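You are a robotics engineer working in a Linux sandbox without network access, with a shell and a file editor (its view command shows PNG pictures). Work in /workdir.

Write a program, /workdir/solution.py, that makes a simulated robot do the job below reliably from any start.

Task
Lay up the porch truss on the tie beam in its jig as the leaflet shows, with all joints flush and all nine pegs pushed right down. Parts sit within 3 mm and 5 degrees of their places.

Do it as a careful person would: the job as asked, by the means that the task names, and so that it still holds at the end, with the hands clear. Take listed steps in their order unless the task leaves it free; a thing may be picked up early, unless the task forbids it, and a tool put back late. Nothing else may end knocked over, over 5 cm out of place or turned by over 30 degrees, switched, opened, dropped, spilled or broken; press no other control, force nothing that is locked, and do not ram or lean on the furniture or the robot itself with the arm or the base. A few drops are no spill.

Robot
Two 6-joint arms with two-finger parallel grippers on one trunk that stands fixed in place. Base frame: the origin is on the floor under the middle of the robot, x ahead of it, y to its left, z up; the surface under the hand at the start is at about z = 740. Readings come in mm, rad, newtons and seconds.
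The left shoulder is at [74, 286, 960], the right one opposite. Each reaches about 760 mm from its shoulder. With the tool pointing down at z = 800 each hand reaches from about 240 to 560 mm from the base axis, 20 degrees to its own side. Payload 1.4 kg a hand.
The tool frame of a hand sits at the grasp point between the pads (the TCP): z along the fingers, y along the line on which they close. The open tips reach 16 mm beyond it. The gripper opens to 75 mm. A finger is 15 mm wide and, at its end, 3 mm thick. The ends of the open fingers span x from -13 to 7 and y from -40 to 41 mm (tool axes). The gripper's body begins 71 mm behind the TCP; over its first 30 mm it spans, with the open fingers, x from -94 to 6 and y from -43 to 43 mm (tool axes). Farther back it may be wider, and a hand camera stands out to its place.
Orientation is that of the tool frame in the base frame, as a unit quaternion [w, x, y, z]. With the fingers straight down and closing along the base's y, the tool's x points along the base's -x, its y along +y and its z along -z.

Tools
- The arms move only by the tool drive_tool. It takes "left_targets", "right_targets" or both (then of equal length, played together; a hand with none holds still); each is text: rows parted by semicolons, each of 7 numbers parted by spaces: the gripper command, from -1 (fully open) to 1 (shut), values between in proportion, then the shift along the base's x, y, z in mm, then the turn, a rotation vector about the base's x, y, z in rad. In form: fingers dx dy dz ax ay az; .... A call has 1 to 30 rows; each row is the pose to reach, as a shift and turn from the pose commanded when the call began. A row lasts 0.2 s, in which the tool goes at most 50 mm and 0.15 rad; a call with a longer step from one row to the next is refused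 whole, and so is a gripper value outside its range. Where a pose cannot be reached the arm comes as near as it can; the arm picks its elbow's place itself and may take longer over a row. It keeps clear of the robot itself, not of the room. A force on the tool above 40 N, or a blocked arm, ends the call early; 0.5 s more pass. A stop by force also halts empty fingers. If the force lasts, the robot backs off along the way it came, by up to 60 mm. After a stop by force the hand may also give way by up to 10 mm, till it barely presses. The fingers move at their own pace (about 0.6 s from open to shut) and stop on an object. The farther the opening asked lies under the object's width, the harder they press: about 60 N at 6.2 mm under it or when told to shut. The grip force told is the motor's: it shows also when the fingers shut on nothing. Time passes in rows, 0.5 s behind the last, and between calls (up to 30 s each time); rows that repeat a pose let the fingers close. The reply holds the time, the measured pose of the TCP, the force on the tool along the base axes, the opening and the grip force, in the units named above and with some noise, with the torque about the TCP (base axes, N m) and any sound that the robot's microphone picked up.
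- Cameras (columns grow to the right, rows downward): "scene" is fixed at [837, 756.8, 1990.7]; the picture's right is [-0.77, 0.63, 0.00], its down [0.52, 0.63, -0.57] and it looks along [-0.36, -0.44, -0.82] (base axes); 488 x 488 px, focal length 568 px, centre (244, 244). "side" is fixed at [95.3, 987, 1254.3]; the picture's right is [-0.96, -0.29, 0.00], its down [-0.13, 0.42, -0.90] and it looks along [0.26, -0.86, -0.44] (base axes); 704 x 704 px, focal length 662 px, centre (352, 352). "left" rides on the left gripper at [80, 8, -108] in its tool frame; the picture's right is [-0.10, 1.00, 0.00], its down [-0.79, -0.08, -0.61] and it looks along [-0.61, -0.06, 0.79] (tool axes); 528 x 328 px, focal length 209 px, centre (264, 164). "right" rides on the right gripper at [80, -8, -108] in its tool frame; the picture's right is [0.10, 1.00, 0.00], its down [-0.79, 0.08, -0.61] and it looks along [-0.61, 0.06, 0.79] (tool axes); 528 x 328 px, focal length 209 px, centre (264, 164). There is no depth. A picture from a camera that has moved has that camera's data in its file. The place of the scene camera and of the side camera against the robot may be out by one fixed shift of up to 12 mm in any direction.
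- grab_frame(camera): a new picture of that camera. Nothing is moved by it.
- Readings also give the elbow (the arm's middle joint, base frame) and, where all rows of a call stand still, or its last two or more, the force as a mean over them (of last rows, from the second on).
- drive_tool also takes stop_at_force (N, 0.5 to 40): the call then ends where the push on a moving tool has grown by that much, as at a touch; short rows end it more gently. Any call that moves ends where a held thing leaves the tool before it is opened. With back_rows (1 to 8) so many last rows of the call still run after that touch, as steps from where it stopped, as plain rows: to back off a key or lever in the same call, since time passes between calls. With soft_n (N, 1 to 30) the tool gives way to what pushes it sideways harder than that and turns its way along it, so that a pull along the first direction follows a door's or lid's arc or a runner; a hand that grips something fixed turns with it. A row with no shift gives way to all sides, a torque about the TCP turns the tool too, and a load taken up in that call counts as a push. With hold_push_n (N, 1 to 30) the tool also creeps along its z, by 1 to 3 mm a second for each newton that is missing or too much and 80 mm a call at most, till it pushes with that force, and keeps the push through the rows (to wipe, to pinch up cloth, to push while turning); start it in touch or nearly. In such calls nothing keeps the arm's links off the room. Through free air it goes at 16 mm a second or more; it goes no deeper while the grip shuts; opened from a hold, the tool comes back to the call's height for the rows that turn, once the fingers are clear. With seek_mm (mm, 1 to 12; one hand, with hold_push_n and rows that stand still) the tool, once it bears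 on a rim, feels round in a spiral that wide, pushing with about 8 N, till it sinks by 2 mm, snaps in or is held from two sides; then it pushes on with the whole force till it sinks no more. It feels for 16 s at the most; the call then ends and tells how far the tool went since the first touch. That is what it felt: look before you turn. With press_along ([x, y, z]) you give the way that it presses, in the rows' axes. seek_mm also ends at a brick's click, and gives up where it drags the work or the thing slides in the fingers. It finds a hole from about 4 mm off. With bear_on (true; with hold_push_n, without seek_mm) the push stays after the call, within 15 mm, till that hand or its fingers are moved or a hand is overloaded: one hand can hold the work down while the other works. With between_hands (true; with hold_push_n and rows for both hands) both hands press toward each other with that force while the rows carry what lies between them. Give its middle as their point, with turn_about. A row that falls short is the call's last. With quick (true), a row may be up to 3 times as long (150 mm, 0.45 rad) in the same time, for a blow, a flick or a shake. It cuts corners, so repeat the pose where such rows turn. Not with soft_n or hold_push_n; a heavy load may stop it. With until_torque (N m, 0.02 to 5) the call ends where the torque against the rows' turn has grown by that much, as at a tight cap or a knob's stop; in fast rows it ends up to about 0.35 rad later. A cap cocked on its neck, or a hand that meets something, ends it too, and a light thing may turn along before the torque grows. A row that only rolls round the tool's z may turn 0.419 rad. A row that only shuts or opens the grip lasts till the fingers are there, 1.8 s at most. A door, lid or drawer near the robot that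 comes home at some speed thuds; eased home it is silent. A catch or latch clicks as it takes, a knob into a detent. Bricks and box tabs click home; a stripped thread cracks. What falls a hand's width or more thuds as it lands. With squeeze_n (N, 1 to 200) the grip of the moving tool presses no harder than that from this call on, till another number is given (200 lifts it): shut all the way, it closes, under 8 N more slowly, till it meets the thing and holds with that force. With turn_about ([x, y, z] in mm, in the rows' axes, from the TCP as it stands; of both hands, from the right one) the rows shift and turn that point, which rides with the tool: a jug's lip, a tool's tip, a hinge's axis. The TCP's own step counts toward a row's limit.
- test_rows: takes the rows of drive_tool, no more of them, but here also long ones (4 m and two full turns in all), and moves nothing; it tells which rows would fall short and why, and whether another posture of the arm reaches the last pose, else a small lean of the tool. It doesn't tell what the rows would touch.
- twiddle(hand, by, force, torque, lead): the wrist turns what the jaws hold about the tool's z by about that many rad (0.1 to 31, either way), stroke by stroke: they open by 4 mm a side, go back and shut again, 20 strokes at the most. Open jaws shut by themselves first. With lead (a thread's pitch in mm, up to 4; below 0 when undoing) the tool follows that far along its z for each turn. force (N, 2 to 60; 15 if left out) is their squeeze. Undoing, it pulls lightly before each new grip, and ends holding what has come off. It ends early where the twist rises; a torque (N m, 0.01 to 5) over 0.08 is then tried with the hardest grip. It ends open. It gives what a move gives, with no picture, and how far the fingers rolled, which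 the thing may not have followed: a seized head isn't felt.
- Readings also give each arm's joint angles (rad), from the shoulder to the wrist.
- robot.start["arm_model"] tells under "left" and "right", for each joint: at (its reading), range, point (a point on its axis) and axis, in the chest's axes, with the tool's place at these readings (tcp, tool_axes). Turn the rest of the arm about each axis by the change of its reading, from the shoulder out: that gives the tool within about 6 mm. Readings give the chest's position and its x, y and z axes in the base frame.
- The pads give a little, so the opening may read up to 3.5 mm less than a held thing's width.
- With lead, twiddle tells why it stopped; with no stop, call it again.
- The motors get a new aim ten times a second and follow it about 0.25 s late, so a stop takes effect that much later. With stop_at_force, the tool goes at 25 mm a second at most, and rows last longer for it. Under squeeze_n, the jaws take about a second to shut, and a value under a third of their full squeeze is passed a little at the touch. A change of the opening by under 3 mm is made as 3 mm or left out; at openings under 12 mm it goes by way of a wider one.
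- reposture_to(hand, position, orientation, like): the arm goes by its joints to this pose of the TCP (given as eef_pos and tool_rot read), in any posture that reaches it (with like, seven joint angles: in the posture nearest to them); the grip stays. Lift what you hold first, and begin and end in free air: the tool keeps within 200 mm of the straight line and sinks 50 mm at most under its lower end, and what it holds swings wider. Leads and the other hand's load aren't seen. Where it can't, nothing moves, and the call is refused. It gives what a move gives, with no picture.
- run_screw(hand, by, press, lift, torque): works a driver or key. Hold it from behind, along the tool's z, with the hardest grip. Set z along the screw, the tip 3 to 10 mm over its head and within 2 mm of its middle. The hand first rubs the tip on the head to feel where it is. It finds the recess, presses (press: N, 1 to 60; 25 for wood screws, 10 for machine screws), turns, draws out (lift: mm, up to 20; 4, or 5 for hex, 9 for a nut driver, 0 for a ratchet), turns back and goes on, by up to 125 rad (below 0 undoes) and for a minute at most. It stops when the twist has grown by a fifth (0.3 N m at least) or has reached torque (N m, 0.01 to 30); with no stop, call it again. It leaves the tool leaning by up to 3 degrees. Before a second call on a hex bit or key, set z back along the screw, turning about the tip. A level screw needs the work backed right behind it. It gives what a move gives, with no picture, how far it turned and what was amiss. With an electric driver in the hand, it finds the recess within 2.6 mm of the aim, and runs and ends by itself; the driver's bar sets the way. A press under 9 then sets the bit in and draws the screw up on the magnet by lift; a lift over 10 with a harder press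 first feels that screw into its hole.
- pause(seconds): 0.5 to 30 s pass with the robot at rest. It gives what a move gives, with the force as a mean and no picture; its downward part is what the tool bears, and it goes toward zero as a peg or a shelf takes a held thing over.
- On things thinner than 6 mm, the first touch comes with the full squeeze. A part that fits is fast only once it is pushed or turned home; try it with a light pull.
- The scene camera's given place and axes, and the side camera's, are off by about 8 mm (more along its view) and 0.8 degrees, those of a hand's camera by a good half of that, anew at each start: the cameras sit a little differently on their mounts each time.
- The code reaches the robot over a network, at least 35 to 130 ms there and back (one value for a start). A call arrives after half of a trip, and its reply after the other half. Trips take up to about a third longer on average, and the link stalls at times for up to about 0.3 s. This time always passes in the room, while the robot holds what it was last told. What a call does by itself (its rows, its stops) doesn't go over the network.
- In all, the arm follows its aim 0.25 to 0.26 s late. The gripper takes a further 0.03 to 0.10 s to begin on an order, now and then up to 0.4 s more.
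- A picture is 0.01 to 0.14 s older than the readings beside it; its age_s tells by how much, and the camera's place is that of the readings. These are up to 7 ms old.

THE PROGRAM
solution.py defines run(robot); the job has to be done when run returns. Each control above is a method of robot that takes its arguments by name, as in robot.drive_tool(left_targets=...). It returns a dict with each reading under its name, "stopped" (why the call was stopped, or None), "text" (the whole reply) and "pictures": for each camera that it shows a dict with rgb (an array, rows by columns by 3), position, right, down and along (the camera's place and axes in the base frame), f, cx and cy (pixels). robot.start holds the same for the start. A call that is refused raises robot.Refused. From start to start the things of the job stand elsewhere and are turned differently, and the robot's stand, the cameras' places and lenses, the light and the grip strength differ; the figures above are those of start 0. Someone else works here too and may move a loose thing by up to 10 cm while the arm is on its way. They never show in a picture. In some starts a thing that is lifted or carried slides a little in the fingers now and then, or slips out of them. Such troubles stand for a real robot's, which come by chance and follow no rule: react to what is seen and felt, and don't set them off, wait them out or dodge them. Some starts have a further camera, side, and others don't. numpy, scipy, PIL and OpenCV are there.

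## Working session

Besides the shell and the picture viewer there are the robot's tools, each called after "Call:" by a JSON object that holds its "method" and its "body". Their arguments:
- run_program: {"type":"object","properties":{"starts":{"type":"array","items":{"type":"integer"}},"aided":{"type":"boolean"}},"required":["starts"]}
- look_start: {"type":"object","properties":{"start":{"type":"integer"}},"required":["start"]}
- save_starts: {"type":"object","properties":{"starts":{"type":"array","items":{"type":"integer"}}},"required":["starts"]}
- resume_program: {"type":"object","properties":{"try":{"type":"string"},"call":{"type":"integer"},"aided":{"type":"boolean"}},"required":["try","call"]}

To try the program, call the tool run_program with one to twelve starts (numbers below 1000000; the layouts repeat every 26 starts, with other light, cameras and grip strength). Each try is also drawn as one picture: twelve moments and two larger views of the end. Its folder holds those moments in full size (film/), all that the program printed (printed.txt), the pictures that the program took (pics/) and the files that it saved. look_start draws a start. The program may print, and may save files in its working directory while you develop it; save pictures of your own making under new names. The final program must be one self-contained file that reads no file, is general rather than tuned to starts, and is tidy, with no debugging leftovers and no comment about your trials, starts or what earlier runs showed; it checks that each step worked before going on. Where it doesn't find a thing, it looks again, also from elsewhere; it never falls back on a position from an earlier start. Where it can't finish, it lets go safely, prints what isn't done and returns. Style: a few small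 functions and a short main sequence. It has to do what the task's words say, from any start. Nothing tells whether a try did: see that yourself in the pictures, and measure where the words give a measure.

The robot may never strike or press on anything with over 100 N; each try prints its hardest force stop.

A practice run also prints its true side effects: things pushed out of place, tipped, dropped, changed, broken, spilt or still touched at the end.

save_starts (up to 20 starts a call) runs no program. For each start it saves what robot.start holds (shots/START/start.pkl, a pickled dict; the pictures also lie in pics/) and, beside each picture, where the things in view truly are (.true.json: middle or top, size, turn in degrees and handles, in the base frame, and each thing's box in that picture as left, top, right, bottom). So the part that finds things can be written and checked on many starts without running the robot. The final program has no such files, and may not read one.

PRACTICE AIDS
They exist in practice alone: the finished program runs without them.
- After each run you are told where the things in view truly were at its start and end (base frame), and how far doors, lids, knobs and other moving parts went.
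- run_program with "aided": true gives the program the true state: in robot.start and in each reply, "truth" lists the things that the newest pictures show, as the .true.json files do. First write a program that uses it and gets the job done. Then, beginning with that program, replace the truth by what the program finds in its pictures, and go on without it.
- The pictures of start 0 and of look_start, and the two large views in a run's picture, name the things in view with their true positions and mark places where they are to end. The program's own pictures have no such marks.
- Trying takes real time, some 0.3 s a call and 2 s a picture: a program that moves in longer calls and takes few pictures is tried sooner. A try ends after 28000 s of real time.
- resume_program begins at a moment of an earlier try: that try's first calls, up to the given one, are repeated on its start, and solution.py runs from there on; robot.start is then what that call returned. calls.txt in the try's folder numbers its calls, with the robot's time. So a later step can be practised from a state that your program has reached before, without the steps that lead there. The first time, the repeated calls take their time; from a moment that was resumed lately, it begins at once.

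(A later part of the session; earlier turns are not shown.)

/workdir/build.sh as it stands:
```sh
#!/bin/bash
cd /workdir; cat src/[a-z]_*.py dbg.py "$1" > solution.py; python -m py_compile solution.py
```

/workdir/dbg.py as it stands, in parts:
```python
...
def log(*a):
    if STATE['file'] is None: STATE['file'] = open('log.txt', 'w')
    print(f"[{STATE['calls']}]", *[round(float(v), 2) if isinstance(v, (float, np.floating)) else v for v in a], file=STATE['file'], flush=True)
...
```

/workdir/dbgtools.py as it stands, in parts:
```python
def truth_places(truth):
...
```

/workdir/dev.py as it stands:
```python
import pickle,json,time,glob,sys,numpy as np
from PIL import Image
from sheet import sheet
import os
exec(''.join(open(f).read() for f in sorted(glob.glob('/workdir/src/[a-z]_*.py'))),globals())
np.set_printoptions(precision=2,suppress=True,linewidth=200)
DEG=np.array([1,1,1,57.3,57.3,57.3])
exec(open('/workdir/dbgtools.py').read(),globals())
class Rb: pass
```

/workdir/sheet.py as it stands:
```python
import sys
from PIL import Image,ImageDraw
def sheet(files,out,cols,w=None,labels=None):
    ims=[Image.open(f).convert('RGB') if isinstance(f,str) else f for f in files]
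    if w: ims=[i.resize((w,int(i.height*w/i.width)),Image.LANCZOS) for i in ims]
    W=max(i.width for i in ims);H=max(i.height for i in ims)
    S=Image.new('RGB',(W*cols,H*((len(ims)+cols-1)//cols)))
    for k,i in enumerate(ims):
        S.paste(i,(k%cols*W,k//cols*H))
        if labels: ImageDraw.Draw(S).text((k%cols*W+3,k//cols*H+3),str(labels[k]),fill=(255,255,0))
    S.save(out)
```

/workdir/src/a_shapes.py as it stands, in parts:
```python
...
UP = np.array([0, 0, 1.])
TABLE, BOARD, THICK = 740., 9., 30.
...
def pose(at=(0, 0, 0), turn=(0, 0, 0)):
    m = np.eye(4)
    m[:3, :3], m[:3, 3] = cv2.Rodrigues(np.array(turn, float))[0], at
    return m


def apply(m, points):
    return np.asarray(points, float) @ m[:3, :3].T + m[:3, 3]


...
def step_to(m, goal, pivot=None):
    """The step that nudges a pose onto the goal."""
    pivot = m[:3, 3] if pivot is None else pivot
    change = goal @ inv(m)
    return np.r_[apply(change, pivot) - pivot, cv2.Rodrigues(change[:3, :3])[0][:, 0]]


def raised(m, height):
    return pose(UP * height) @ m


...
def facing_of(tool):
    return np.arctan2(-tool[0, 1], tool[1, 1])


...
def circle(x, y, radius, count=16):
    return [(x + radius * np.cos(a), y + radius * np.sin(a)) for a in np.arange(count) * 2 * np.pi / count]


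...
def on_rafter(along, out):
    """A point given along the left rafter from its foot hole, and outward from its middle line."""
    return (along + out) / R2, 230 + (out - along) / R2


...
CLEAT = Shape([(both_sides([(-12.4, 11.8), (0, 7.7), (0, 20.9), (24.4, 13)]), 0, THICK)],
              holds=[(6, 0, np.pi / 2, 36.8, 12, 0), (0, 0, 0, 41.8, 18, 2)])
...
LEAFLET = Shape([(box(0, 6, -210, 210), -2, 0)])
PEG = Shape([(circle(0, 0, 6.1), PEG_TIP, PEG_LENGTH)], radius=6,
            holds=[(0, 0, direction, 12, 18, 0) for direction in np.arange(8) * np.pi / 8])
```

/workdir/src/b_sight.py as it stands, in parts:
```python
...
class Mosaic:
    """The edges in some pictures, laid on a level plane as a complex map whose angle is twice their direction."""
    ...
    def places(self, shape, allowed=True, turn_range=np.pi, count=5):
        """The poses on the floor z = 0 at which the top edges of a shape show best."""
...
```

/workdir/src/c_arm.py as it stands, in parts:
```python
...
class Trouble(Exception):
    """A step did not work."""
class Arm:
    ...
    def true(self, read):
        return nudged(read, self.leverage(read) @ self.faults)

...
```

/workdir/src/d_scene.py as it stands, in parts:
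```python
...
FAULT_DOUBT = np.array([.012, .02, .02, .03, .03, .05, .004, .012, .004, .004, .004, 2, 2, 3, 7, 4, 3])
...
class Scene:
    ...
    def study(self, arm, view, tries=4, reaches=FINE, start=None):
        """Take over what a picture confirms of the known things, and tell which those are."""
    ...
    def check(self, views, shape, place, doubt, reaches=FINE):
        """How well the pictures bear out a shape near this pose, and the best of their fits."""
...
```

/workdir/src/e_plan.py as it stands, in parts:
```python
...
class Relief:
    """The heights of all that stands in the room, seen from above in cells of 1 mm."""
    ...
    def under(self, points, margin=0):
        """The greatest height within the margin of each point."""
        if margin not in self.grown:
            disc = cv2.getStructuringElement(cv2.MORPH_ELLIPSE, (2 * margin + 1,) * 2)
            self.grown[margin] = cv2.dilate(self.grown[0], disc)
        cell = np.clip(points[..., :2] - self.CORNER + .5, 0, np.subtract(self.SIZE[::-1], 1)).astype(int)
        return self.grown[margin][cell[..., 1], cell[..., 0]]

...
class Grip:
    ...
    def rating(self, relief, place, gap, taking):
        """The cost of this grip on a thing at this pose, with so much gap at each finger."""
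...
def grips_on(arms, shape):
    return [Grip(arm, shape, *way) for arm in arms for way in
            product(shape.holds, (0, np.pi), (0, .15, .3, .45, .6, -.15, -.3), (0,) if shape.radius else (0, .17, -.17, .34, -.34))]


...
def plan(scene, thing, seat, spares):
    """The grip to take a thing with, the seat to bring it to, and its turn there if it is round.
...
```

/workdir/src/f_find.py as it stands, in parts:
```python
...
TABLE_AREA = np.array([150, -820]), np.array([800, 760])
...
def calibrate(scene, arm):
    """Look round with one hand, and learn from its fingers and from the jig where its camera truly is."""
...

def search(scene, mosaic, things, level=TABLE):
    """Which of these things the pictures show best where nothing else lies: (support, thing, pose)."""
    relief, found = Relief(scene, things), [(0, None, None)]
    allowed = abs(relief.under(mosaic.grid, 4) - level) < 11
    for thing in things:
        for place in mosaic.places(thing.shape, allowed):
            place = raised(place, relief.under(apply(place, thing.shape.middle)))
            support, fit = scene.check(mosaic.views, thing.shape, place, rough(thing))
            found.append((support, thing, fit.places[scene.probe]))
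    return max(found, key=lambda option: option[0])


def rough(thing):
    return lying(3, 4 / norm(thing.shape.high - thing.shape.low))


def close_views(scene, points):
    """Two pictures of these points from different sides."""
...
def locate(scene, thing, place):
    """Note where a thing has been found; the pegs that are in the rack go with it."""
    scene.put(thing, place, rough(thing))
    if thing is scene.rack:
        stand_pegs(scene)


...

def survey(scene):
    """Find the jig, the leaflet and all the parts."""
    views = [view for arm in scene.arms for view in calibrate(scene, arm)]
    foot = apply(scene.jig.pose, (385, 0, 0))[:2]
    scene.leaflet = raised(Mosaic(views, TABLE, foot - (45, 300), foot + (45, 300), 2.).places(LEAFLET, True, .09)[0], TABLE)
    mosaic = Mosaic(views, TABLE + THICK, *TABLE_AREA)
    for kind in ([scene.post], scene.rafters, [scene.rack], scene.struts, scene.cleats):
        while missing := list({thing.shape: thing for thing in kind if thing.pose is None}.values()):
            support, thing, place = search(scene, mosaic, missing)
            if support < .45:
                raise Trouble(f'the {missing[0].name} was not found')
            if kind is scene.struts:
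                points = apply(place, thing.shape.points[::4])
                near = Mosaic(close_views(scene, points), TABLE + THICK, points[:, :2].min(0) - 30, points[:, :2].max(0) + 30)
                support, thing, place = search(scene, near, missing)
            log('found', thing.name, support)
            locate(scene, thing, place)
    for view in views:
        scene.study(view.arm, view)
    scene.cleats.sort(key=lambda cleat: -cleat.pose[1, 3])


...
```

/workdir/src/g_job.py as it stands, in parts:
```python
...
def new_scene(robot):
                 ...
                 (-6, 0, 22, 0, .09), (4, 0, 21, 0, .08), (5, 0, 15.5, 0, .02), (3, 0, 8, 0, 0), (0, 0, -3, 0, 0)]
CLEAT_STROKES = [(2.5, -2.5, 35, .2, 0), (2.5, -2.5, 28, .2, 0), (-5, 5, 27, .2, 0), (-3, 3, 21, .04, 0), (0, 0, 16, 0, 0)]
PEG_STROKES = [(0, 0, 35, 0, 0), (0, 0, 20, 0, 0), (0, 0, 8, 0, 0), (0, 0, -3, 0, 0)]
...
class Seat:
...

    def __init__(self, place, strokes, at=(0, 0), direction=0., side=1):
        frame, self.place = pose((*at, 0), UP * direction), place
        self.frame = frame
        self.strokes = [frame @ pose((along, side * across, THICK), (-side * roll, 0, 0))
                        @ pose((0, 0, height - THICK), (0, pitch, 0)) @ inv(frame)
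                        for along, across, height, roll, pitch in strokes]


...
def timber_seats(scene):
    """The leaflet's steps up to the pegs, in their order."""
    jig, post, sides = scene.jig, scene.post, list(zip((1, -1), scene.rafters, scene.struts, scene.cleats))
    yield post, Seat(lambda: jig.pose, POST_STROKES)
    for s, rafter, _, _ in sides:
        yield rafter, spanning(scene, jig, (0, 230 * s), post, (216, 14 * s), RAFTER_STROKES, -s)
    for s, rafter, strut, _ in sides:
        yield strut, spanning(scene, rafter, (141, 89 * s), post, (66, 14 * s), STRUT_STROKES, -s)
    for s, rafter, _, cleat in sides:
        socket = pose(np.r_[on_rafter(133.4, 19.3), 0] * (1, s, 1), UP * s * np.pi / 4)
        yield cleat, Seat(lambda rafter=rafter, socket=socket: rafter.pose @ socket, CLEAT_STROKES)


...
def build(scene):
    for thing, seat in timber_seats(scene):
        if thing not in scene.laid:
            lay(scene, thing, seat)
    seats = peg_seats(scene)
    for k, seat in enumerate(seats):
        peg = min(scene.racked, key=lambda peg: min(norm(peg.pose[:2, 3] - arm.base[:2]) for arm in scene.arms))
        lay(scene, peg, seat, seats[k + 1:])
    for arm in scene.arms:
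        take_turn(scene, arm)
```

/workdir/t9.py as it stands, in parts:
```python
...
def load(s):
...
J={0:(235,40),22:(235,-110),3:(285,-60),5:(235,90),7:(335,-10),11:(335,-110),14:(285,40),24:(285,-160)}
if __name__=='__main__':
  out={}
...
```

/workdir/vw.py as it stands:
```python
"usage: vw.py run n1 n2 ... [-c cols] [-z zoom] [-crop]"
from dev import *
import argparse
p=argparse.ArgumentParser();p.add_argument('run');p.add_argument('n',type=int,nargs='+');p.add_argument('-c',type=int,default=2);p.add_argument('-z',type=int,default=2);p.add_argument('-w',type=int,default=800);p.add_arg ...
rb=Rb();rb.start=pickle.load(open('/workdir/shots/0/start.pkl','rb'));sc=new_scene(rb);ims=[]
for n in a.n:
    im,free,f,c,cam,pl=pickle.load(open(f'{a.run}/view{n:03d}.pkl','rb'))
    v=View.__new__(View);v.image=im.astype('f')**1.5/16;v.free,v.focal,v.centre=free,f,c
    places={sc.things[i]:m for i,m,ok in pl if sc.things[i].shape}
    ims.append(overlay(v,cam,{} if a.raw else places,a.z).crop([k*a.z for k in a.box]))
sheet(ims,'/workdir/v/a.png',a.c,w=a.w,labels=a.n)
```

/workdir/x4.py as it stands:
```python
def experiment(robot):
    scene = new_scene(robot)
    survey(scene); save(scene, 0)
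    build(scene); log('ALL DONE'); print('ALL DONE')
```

```bash
cd /workdir; cat runs/020_start34/log.txt | cut -c1-100; ls runs/020_start34/ | head -50 | tr '\n' ' '; grep -h "found\|jig" runs/020_start{29,30,32}/log.txt | awk '{printf "%s ", $NF} END {print ""}'; python vw.py runs/020_start34 3 4 24 25 26 27 -c 3 -w 528 -z 1
```

```text
[24] jig 0.86 607.9
[48] jig 0.8 541.26
[48] found king post 0.84
[48] found right rafter 0.76
[48] found left rafter 0.63
[48] found peg rack 0.82
[52] found right strut 0.69
[57] found left strut 0.84
[57] run:1194 experiment:1199 survey:880 Trouble('the cleat was not found')
[57] real seconds 116.76
calls.txt film film.png log.txt pics printed.txt solution.py view000.pkl view001.pkl view002.pkl view003.pkl view004.pkl view005.pkl view006.pkl view007.pkl view008.pkl view009.pkl view010.pkl view011.pkl view012.pkl view013.pkl view014.pkl view015.pkl view016.pkl view017.pkl view018.pkl view019.pkl view020.pkl view021.pkl view022.pkl view023.pkl view024.pkl view025.pkl view026.pkl view027.pkl 756.29 717.33 0.87 0.87 0.86 0.88 0.85 0.86 0.87 0.82 618.4 683.16 0.81 0.87 0.8 0.87 0.9 0.88 0.78 0.75 598.97 503.59 0.83 0.79 0.75 0.75 0.84 0.82 0.81 0.67 
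```

View /workdir/v/a.png

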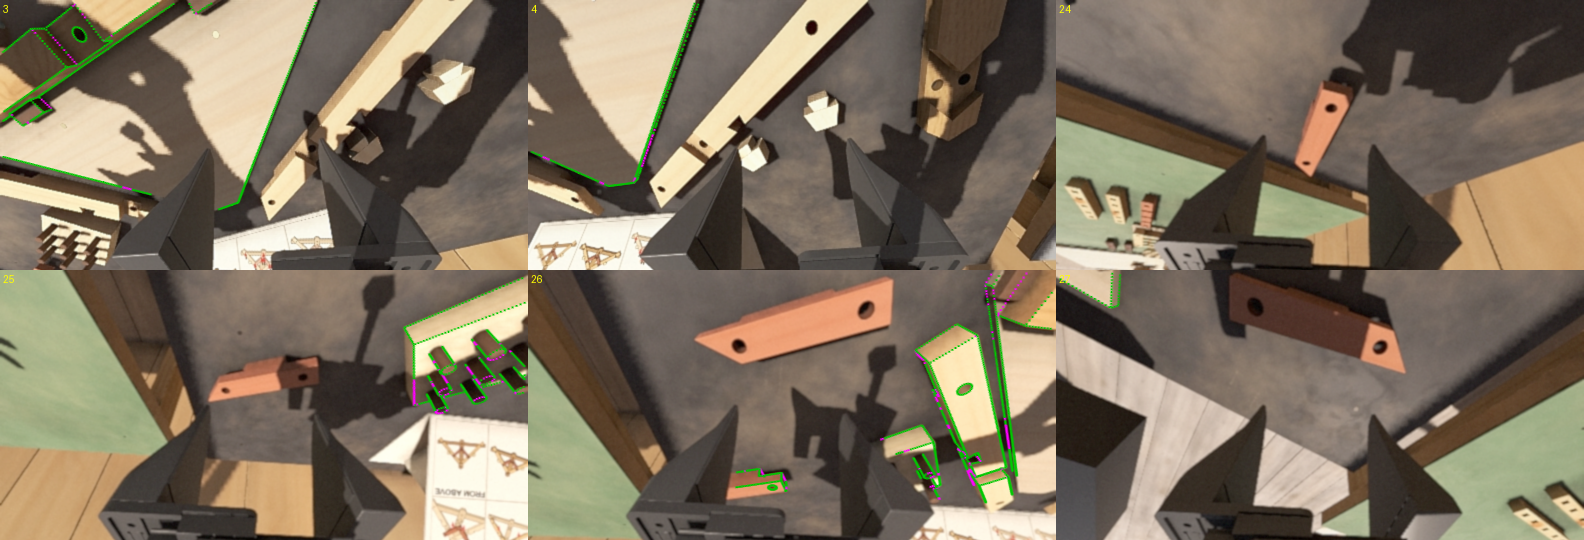

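```bash
cd /workdir; for s in 29 30 32; do echo "-- $s"; grep -A8 "== peg" runs/020_start$s/log.txt | grep -E "want +-?0.0 +-?0.0 +(8.0|-3.0)" | awk '{printf "%s/%s ", $12, $NF} END {print ""}'; grep slid runs/020_start$s/log.txt | sed 's/.* s //' | tr -d '[]' | awk '{printf "%s:%.0f,%.0f,%.0f ", $1,$3,$5,$7} END {print ""}'; grep SITS runs/020_start$s/log.txt | awk '{printf "%s ", $4} END {print ""}'; done
```

```text
-- 29
-0.2/1.1 -1.1/3.8 0.4/0.8 1.0/7.2 0.4/1.0 -0.6/5.1 -0.9/0.2 -0.9/7.0 -1.1/1.7 -0.8/1.7 1.1/1.9 0.7/3.2 0.4/2.0 1.5/9.5 0.5/1.1 0.5/3.9 
0.82:-0,-1,-0 0.64:-1,-0,-0 0.88:-1,1,-0 0.81:-0,1,-0 0.84:1,-0,0 0.86:-1,1,0 0.87:-1,1,0 0.9:-1,2,1 0.9:-1,2,1 0.97:-0,0,0 0.72:1,0,-0 0.92:1,0,0 0.92:-0,1,0 0.7:-0,1,-1 0.68:-0,-0,-0 0.68:-0,-0,0 0.95:0,1,-0 
0.8 0.85 0.93 0.8 0.79 0.81 0.87 0.82 0.93 0.76 0.71 0.81 None 0.75 0.82 0.86 
-- 30
0.5/1.6 0.6/8.3 0.6/2.1 0.6/4.4 0.0/1.6 -0.5/7.3 -0.0/1.2 -0.1/1.8 -0.1/0.9 -0.8/9.5 0.1/1.6 0.7/7.0 0.3/1.7 0.8/3.4 -0.3/1.9 -0.0/5.5 -0.9/1.9 -1.0/3.7 1.4/2.2 0.6/19.5 0.1/0.6 -0.2/6.4 
0.77:-0,0,-0 0.84:-0,0,0 0.89:-0,1,0 0.59:-1,1,-0 0.8:-0,0,0 0.86:-1,-1,-0 0.87:-1,1,0 0.85:-0,1,1 0.77:-2,1,1 0.7:-2,1,1 0.64:-0,-0,0 0.58:-1,-0,0 0.95:-0,1,0 0.56:-0,0,-1 0.85:1,-1,0 0.88:-0,1,-0 0.93:0,1,-0 0.73:0,-0,-0 0.67:-1,-0,-0 0.77:-1,1,-1 0.89:0,0,-0 
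0.78 0.83 0.9 0.76 0.81 0.85 0.71 0.84 0.8 0.77 0.56 0.75 0.72 0.76 0.71 0.67 0.73 0.65 0.73 0.75 
-- 32
-0.8/1.8 -1.3/2.4 0.2/1.9 0.4/5.6 -0.0/2.8 -0.4/3.9 0.5/0.1 -0.0/9.1 -1.3/1.1 -1.8/8.9 -0.3/1.2 0.1/4.8 -0.2/2.0 0.4/6.4 0.9/1.9 0.2/5.2 -0.1/2.1 -0.3/16.0 
0.82:0,-0,-0 0.77:-0,-0,-0 0.61:-1,0,-0 0.7:-2,-0,0 0.89:-0,-0,-0 0.92:-0,-1,1 0.9:-1,1,1 0.9:-1,1,1 0.89:-1,1,1 0.87:-1,1,1 0.91:-1,1,0 0.86:-0,1,-1 0.84:-1,1,1 0.87:-1,0,0 0.77:-1,1,1 0.8:-2,1,2 0.68:-1,1,-1 None:0,0,-0 0.82:-0,1,-0 0.53:0,0,0 0.6:-0,0,-0 0.89:-0,1,-1 0.64:-0,1,-1 0.77:-0,1,-0 0.69:-0,1,-1 
0.83 0.86 0.73 0.7 0.73 0.78 0.87 0.76 0.85 0.66 0.77 None 0.79 None None 0.61 0.5 0.63 0.84 
```

```bash
cd /workdir; cat > ed.py <<'EOF'
def sub(path, a, b):
    s = open(path).read(); assert s.count(a) == 1, (path, a, s.count(a)); open(path, 'w').write(s.replace(a, b))
def between(path, a, b, new):
    s = open(path).read(); assert s.count(a) == 1, (path, a, s.count(a)); i = s.index(a); j = s.index(b, i) if b else len(s)
    open(path, 'w').write(s[:i] + new + s[j:])
EOF
python - <<'EOF'
from ed import *
sub('src/a_shapes.py', "direction, 12, 18, 0)", "direction, 12, 14, 0)")
between('src/f_find.py', 'def search(', 'def rough(', '''def search(scene, mosaic, things, allowed=True):
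    """Which of these things the pictures show best where nothing else lies: (support, thing, pose)."""
    relief, found = Relief(scene, things), [(0, None, None)]
    allowed = allowed & (relief.under(mosaic.grid, 4) < TABLE + 11)
    for thing in things:
        for place in mosaic.places(thing.shape, allowed):
            place = raised(place, relief.under(apply(place, thing.shape.middle)))
            support, fit = scene.check(mosaic.views, thing.shape, place, rough(thing))
            found.append((support, thing, fit.places[scene.probe]))
    return max(found, key=lambda option: option[0])


''')
between('src/f_find.py', 'def survey(', None, '''def find(scene, mosaic, things):
    """One of these things and its pose, or None. What the pictures only hint at gets a closer look, and so
    does a strut, as the two are nearly alike from above."""
    allowed = True
    for _ in range(4):
        support, thing, place = search(scene, mosaic, things, allowed)
        if thing is None:
            break
        points = apply(place, thing.shape.points[::4])
        log('hint', thing.name, support)
        if support < .72 or thing in scene.struts:
            near = Mosaic(close_views(scene, points), TABLE + THICK, points[:, :2].min(0) - 30, points[:, :2].max(0) + 30)
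            support, thing, place = search(scene, near, things)
        log('found', thing and thing.name, support)
        if support > .58:
            return thing, place
        allowed = allowed & (norm(mosaic.grid - points.mean(0), axis=2) > 30)


def survey(scene):
    """Find the jig, the leaflet and all the parts."""
    views = [view for arm in scene.arms for view in calibrate(scene, arm)]
    foot = apply(scene.jig.pose, (385, 0, 0))[:2]
    scene.leaflet = raised(Mosaic(views, TABLE, foot - (45, 300), foot + (45, 300), 2.).places(LEAFLET, True, .09)[0], TABLE)
    mosaic = Mosaic(views, TABLE + THICK, *TABLE_AREA)
    for kind in ([scene.post], scene.rafters, [scene.rack], scene.struts, scene.cleats):
        while missing := list({thing.shape: thing for thing in kind if thing.pose is None}.values()):
            if not (found := find(scene, mosaic, missing)):
                raise Trouble(f'the {missing[0].name} was not found')
            locate(scene, *found)
    for view in views:
        scene.study(view.arm, view)
    scene.cleats.sort(key=lambda cleat: -cleat.pose[1, 3])


def find_again(scene, thing):
    """Look for a thing round about where it last was."""
    if thing in scene.racked:
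        thing = scene.rack
    was, middle = thing.pose, thing.middle()
    for lost in [thing] + list(scene.racked) * (thing is scene.rack):
        lost.pose = None
    views = []
    for radius in (60, 130):
        views += close_views(scene, np.array([(*p, middle[2]) for p in circle(*middle[:2], radius)]))
        if found := find(scene, Mosaic(views, TABLE + THICK, middle[:2] - 330, middle[:2] + 330), [thing]):
            place = found[1]
            if thing is scene.rack:
                place = min((place @ pose(turn=UP * k * np.pi / 2) for k in range(4)), key=lambda m: norm(step_to(was, m)[3:]))
            locate(scene, thing, place)
            for view in views:
                scene.study(view.arm, view)
            return
    raise Trouble(f'the {thing.name} is lost')
''')
sub('src/b_sight.py', "count=5", "count=7")
sub('src/g_job.py', "CLEAT_STROKES = [(2.5, -2.5, 35, .2, 0), (2.5, -2.5, 28, .2, 0), (-5, 5, 27, .2, 0), (-3, 3, 21, .04, 0), (0, 0, 16, 0, 0)]",
 "CLEAT_STROKES = [(3, -2.5, 35, .26, 0), (3, -2.5, 29, .26, 0), (-3, 5, 28, .26, 0), (-1, 3, 23, .13, 0), (0, 0, 16, 0, 0)]")
sub('src/g_job.py', "direction=0., side=1):", "direction=0., side=1, skew=0.):")
sub('src/g_job.py', "frame @ pose((along, side * across, THICK), (-side * roll, 0, 0))\n", "frame @ pose((along, side * across, THICK), UP * skew) @ pose(turn=(-side * roll, 0, 0))\n")
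sub('src/g_job.py', "rafter.pose @ socket, CLEAT_STROKES)", "rafter.pose @ socket, CLEAT_STROKES, skew=.025)")
sub('src/g_job.py', "peg = min(scene.racked, key=", "peg = max(scene.racked, key=")
EOF
cat t13.py | head -40; cat dbgtools.py | head -40
```

```text
from t9 import *
from collections import Counter
JP={}
def jigpos(T):
    x,y=apply(T['rafterR'],(*on_rafter(146,0),15)*np.array([1,-1,1]))[:2]+(-181,205)
    return round((x-235)/50)*50+235,round((y-40)/50)*50+40
for s in (map(int,sys.argv[1:]) if sys.argv[1:] else range(26)):
    rb=Rb();rb.start=pickle.load(open(f'shots/{s}/start.pkl','rb'));arms=[Arm(rb,'left'),Arm(rb,'right')]
    tr=sum((json.load(open(f))['things'] for f in glob.glob(f'shots/{s}/pics/000_scene.true.json')),[])
    T=truth_places(tr)
    if len(T)<8: print(s,'missing',list(T));continue
    jp=J.get(s) or jigpos(T);T['jig']=G=pose((*jp,749))
    P={n:Thing(n,sh) for n,sh in SH.items()}
    for k,(x,y) in enumerate(product((-36,0,36),repeat=2)): P['peg%d'%k]=Thing('peg',PEG);T['peg%d'%k]=T['rack']@pose((x,y,7.5))
    sc=Scene(arms,list(P.values()));sc.leaflet=G@pose((385,0,0));out=[];t0=time.time()
    for n,t in P.items(): sc.put(t,T[n],lying(.5,.005))
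    goals=dict(post=G,rafterL=G,rafterR=G,strutL=G,strutR=G)
    for k,m in enumerate((1,-1)):
        x,y=on_rafter(133.4,19.3);goals['cleat%d'%k]=G@pose((x,m*y,0),UP*m*np.pi/4)
    for k,(x,y) in enumerate([(0,230),(216,14),(141,89),(66,14),(0,0),(216,-14),(66,-14),(141,-89),(0,-230)]): goals['peg%d'%k]=G@pose((x,y,0))
    for n,g in goals.items():
        t=P[n];d=n[0]+n[-1]+':'
        for k in range(3):
            try: grip,place=plan(sc,t,g,[v for m,v in goals.items() if m[:3]=='peg' and m>n] if n[:3]=='peg' else None)
            except Exception as e: d+='FAIL';t.pose=g;break
            d+=f"{grip.arm.name[0]}{grip.total:.0f}"+(f"/l{grip.lean:.2f}".replace('0.','.') if abs(grip.lean)>.2 else '')+(f"/r{grip.roll:.2f}" if grip.roll else '');t.pose=place
            if place is g: break
            d+=f'@{place[2,3]:.0f}>'
        if n[0]=='c' or 'FAIL' in d or '/l.6' in d or '>' in d: out.append(d)
    print(s,jp,' '.join(out),'%.0fs'%(time.time()-t0))
    if len(sys.argv)==2:
        t=P['peg8'];rel=Relief(sc,[t])
        for g in grips_on(arms[1:],PEG):
            tool=goals['peg8']@g.closed;sl=min(g.arm.slack(raised(tool,h)) for h in(0,45));hr=rel.headroom(apply(tool,hand_points(18)),2)
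            if hr>2 and sl>-.1: print(round(facing_of(tool),2),g.lean,round(sl,2),round(hr),g.arm.joints(tool))
def truth_places(truth):
    "poses of the parts from a truth list (dev only)"
    out={}
    sel=lambda n:[t for t in truth if n in t['name']]
    def P(t):
        m=pose(t['centre'],UP*np.radians(t['yaw']));return m
    fr=dict(post=pose((119,0,15)))
    for m,s in((1,'L'),(-1,'R')):
        x,y=on_rafter((-52+343.8)/2,0);fr['rafter'+s]=pose((x,y*m,15),UP*m*np.pi*.75)
        t=(-15+.5+178/R2+19)/2;fr['strut'+s]=pose((52+t/R2,m*t/R2,15),UP*m*np.pi/4)
    for t in sel('post'): out['post']=P(t)@inv(fr['post'])
    for k in('rafter','strut'):
        for t,s in zip(sel(k),'LR'): out[k+s]=P(t)@inv(fr[k+s])
    for i,t in enumerate(sel('cleat')): out['cleat%d'%i]=P(t)@pose((0,-6,-15),UP*np.pi/2)
    pg=sel('peg')
    if len(pg)==9: c=np.mean([t['centre'] for t in pg],0);out['rack']=pose((c[0],c[1],740),UP*np.radians(pg[0]['yaw']))
    return out
def overlay(view,camera,places,z=2,only=None):
    im=cv2.resize((255*(np.clip(view.image,0,255)/255)**.48).astype('u1'),None,fx=z,fy=z,interpolation=cv2.INTER_CUBIC)
    for t,(p,tg) in visible_edges(view,camera,only or list(places),places).items():
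        seen=inv(camera)@places[t];d,w,_=view.match(apply(seen,p),tg@seen[:3,:3].T,2)
        for q,dd,ww in zip(view.project(apply(seen,p)),d,w):
            cv2.circle(im,tuple(((q*z-.5)*16).astype(int)),7*z,(0,200,0) if ww>0 and abs(dd)<.8 else (255,0,255),-1,cv2.LINE_AA,4)
    return Image.fromarray(im)
```

```bash
cd /workdir; grep -n "^J" t9.py; cat > t19.py <<'EOF'
"planning-only simulation on the saved layouts"
from dev import *
import dev
def jigpos(T):
    x,y=apply(T['rafterR'],(*on_rafter(146,0),15)*np.array([1,-1,1]))[:2]+(-181,205)
    return round((x-235)/50)*50+235,round((y-40)/50)*50+40
def layout(s,rng):
    rb=Rb();rb.start=pickle.load(open(f'shots/{s}/start.pkl','rb'));sc=new_scene(rb)
    T=truth_places(json.load(open(f'shots/{s}/pics/000_scene.true.json'))['things'])
    if len(T)<8: return None,None
    jp=jigpos(T);T['jig']=pose((*jp,749)); off=pose((*rng.normal(size=2)*(7,4),0))
    for t,n in zip(sc.things,('jig','post','rack','rafterL','rafterR','strutL','strutR','cleat0','cleat1')): locate(sc,t,off@T[n])
    sc.leaflet=sc.jig.pose@pose((365+30*rng.random(),0,-9)); sc.cleats.sort(key=lambda c:-c.pose[1,3])
    for a in sc.arms: a.faults=rng.normal(size=17)*FAULT_DOUBT*.7
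    return sc,jp
def fake_lay(sc,thing,seat,spares=()):
    d=thing.name[0]+thing.name.split()[-1][:2]+':'
    for k in range(4):
        try: grip,stop,turn=plan(sc,thing,seat,spares)
        except Trouble: d+='FAIL'; stop=seat; grip=None
        if grip: d+=grip.arm.name[0]+(f'/l{grip.lean}' if grip.lean>.4 or grip.lean<-.2 else '')+(f'/r{grip.roll}' if grip.roll else '')+('/end' if grip.width>40 and thing.shape is CLEAT else '')
        thing.pose=stop.place(); sc.racked.pop(thing,None)
        if stop is seat: break
        d+='>'
    else: d+='LOOP'
    sc.laid[thing]=seat
    if 'FAIL' in d or 'LOOP' in d or '/r' in d or '/l0.6' in d or d.count('>')>1 or '/end' in d or ALL: OUT.append(d.replace('0.','.'))
    N[0]+=d.count('>')
dev.lay=fake_lay; dev.take_turn=lambda *a:None
if __name__=='__main__':
  ALL='-a' in sys.argv
  for s in [int(a) for a in sys.argv[1:] if a!='-a']:
    sc,jp=layout(s,np.random.default_rng(s+int(os.environ.get('SEED',0))))
    if sc is None: print(s,'missing'); continue
    OUT=[];N=[0];t0=time.time(); build(sc); print(s,jp,'relays',N[0],' '.join(OUT),'%.0fs'%(time.time()-t0),flush=True)
EOF
(OMP_NUM_THREADS=1 python t19.py $(seq 0 12) > /tmp/a.txt 2>&1 &  OMP_NUM_THREADS=1 python t19.py $(seq 13 25) > /tmp/b.txt 2>&1; wait); cat /tmp/a.txt /tmp/b.txt
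```

```text
12:J={0:(235,40),22:(235,-110),3:(285,-60),5:(235,90),7:(335,-10),11:(335,-110),14:(285,40),24:(285,-160)}
0 (235, 40) relays 3  14s
1 (285, -60) relays 1  10s
2 (235, -160) relays 3  15s
3 (285, -110) relays 1  12s
4 (335, -110) relays 3  14s
5 (235, 40) relays 4  18s
6 (235, -60) relays 3  16s
7 (335, -10) relays 1 ccl:FAIL 10s
8 (285, -60) relays 3 rst:r/l.6>r 16s
9 (235, -60) relays 1 lst:r/r-.17 10s
10 (335, -10) relays 0 ccl:FAIL 11s
11 (335, -110) relays 4 lra:l/r-.34>r 17s
12 (235, -60) relays 1 lst:r/r.17 10s
13 (235, -110) relays 2 ppe:r/l.6 ppe:r/l.6 14s
14 (285, 40) relays 3 ccl:FAIL 14s
15 (235, -160) relays 2  12s
16 (285, -110) relays 2 ccl:l/l-.3/r.17>r 12s
17 (235, -60) relays 1  10s
18 (285, 190) relays 7 lra:l/r-.17 19s
19 (285, -60) relays 1  10s
20 (285, -10) relays 2 lra:l/r-.17 13s
21 (285, -60) relays 1  11s
22 (235, -110) relays 1 ccl:r/r.17>r 10s
23 (235, -160) relays 2 ccl:l/r.17>r 13s
24 (335, -160) relays 4 rra:r/r.17 lst:r/l.6/r-.17>r 15s
25 (285, -60) relays 1  10s
```

```bash
cd /workdir; cat > t20.py <<'EOF'
import t19; from t19 import *
def lay2(sc,thing,seat,spares=()):
    if thing.shape is CLEAT:
        relief=Relief(sc,[thing]); gs=grips_on(sc.arms,CLEAT); print(thing.middle(), seat.place()[:3,3])
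        f=lambda g:f'{g.arm.name[0]}w{g.width:.0f}f{facing_of(g.closed):.1f}l{g.lean}r{g.roll}'
        print(' take',[(f(g),round(c,1)) for c,g in sorted(((g.rating(relief,thing.pose,7,True),g) for g in gs),key=lambda o:o[0])[:4] if c<99])
        for k in (1,-1): print(' fit',k,[(f(g),round(c,1)) for c,g in sorted(((g.rating(relief,seat.place()@seat.strokes[k],3,False),g) for g in gs),key=lambda o:o[0])[:4] if c<99])
    thing.pose=seat.place(); sc.racked.pop(thing,None)
dev.lay=lay2
for s in map(int,sys.argv[1:]):
    sc,jp=layout(s,np.random.default_rng(s)); build(sc)
EOF
python t20.py 7 14 | sed "s/np.float64//g; s/[()']//g"
```

```text
[520.01 259.19 755.  ] [442.98 140.51 749.  ]
 take [lw37f-1.6l0r0, 0.0, lw37f-1.6l0.15r0, 0.1, lw37f-1.6l0.3r0, 0.3, lw37f1.6l-0.3r0, 0.3]
 fit 1 [lw37f-1.6l0r0, 0.0, lw37f-1.6l0.15r0, 0.1, lw37f-1.6l-0.15r0, 0.1, lw37f-1.6l0.3r0, 0.3]
 fit -1 [lw37f-1.6l0r0, 0.0, lw37f-1.6l-0.15r0, 1.4]
[626.01 171.19 755.  ] [ 442.98 -158.12  749.  ]
 take [lw37f-1.6l0.6r0, 1.1, lw37f-1.6l0.45r0.17, 1.2, lw37f-1.6l0.6r0.17, 1.7, lw42f-0.0l0.45r-0.17, 2.2]
 fit 1 [rw37f1.6l0.3r0, 0.3, rw37f1.6l0.45r0, 0.6, rw37f1.6l0.3r0.17, 0.8, rw37f1.6l0.3r-0.17, 0.8]
 fit -1 [rw37f1.6l0r0, 0.0, rw37f1.6l-0.15r0, 1.0]
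[430.87 565.08 755.  ] [397.84 185.4  749.  ]
 take [lw37f1.6l0.15r0, 0.1, lw37f1.6l0r0, 0.1, lw37f1.6l0.3r0, 0.3, lw37f1.6l0r0.17, 0.6]
 fit 1 [lw37f-1.6l0r0, 0.0, lw37f-1.6l0.15r0, 0.1, lw37f-1.6l-0.15r0, 0.1, lw37f-1.6l0.3r0, 0.3]
 fit -1 [lw37f-1.6l0r0, 0.0, lw37f-1.6l-0.15r0, 0.1]
[499.87 363.08 755.  ] [ 397.84 -113.24  749.  ]
 take [lw37f1.6l0r0, 0.0, lw37f-1.6l0r0, 0.0, lw37f1.6l0.15r0, 0.1, lw37f1.6l-0.15r0, 0.1]
 fit 1 [rw37f1.6l0.3r0, 0.3, rw37f1.6l0.45r0, 0.6, rw37f1.6l0.15r0, 0.7, rw37f1.6l0.3r0.17, 0.8]
 fit -1 [rw37f1.6l0r0, 0.0, rw37f1.6l-0.15r0, 0.7]
```

```bash
cd /workdir; python - <<'EOF'
from ed import *
sub('src/g_job.py', "UP * skew) @", "UP * side * skew) @")
sub('src/g_job.py', "CLEAT_STROKES, skew=.025)", "CLEAT_STROKES, side=s, skew=.025)")
sub('src/g_job.py', "(-1, 3, 23, .13, 0), (0, 0, 16, 0, 0)]", "(-1, 3, 23, .13, 0), (0, 0, 17.5, 0, 0)]")
EOF
for seed in 0 100; do (SEED=$seed OMP_NUM_THREADS=1 python t19.py $(seq 0 12) > /tmp/a.txt 2>&1 &  SEED=$seed OMP_NUM_THREADS=1 python t19.py $(seq 13 25) > /tmp/b.txt 2>&1; wait); cat /tmp/a.txt /tmp/b.txt | grep ':' | sed 's/([^)]*) relays [0-9]*//; s/ [0-9]*s$//' | tr '\n' '|'; echo; done; ./build.sh x4.py
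```

```text
7  ccl:l/l.6>r|8  rst:r/l.6>r|9  lst:r/r-.17|10  ccl:l/l.45/r.17>r|11  lra:l/r-.34>r|12  lst:r/r.17|13  ppe:r/l.6 ppe:r/l.6|16  ccl:l/l-.3/r.17>r|18  lra:l/r-.17|20  lra:l/r-.17|22  ccl:r/r.17>r|23  ccl:l/r.17>r|24  rra:r/r.17 lst:r/l.6/r-.17>r|
7  ccl:l/l.6>r ppe:r/l.6 ppe:r/l.6|8  rst:r/l.6/r.17>r|10  rst:r/l.6>r ccl:l/l.45/r.17>r ppe:r/l.6|11  lra:l/r-.34>r|12  lst:r/r.17|13  ppe:r/l.6|15  ccl:l/r.17>r|16  ccl:l/l.45/end>r|18  lra:l/r-.17|20  lra:l/r-.17|23  ccl:l/r.17>r|24  rra:r/r.17 lst:r/l.6/r-.17>r|
```

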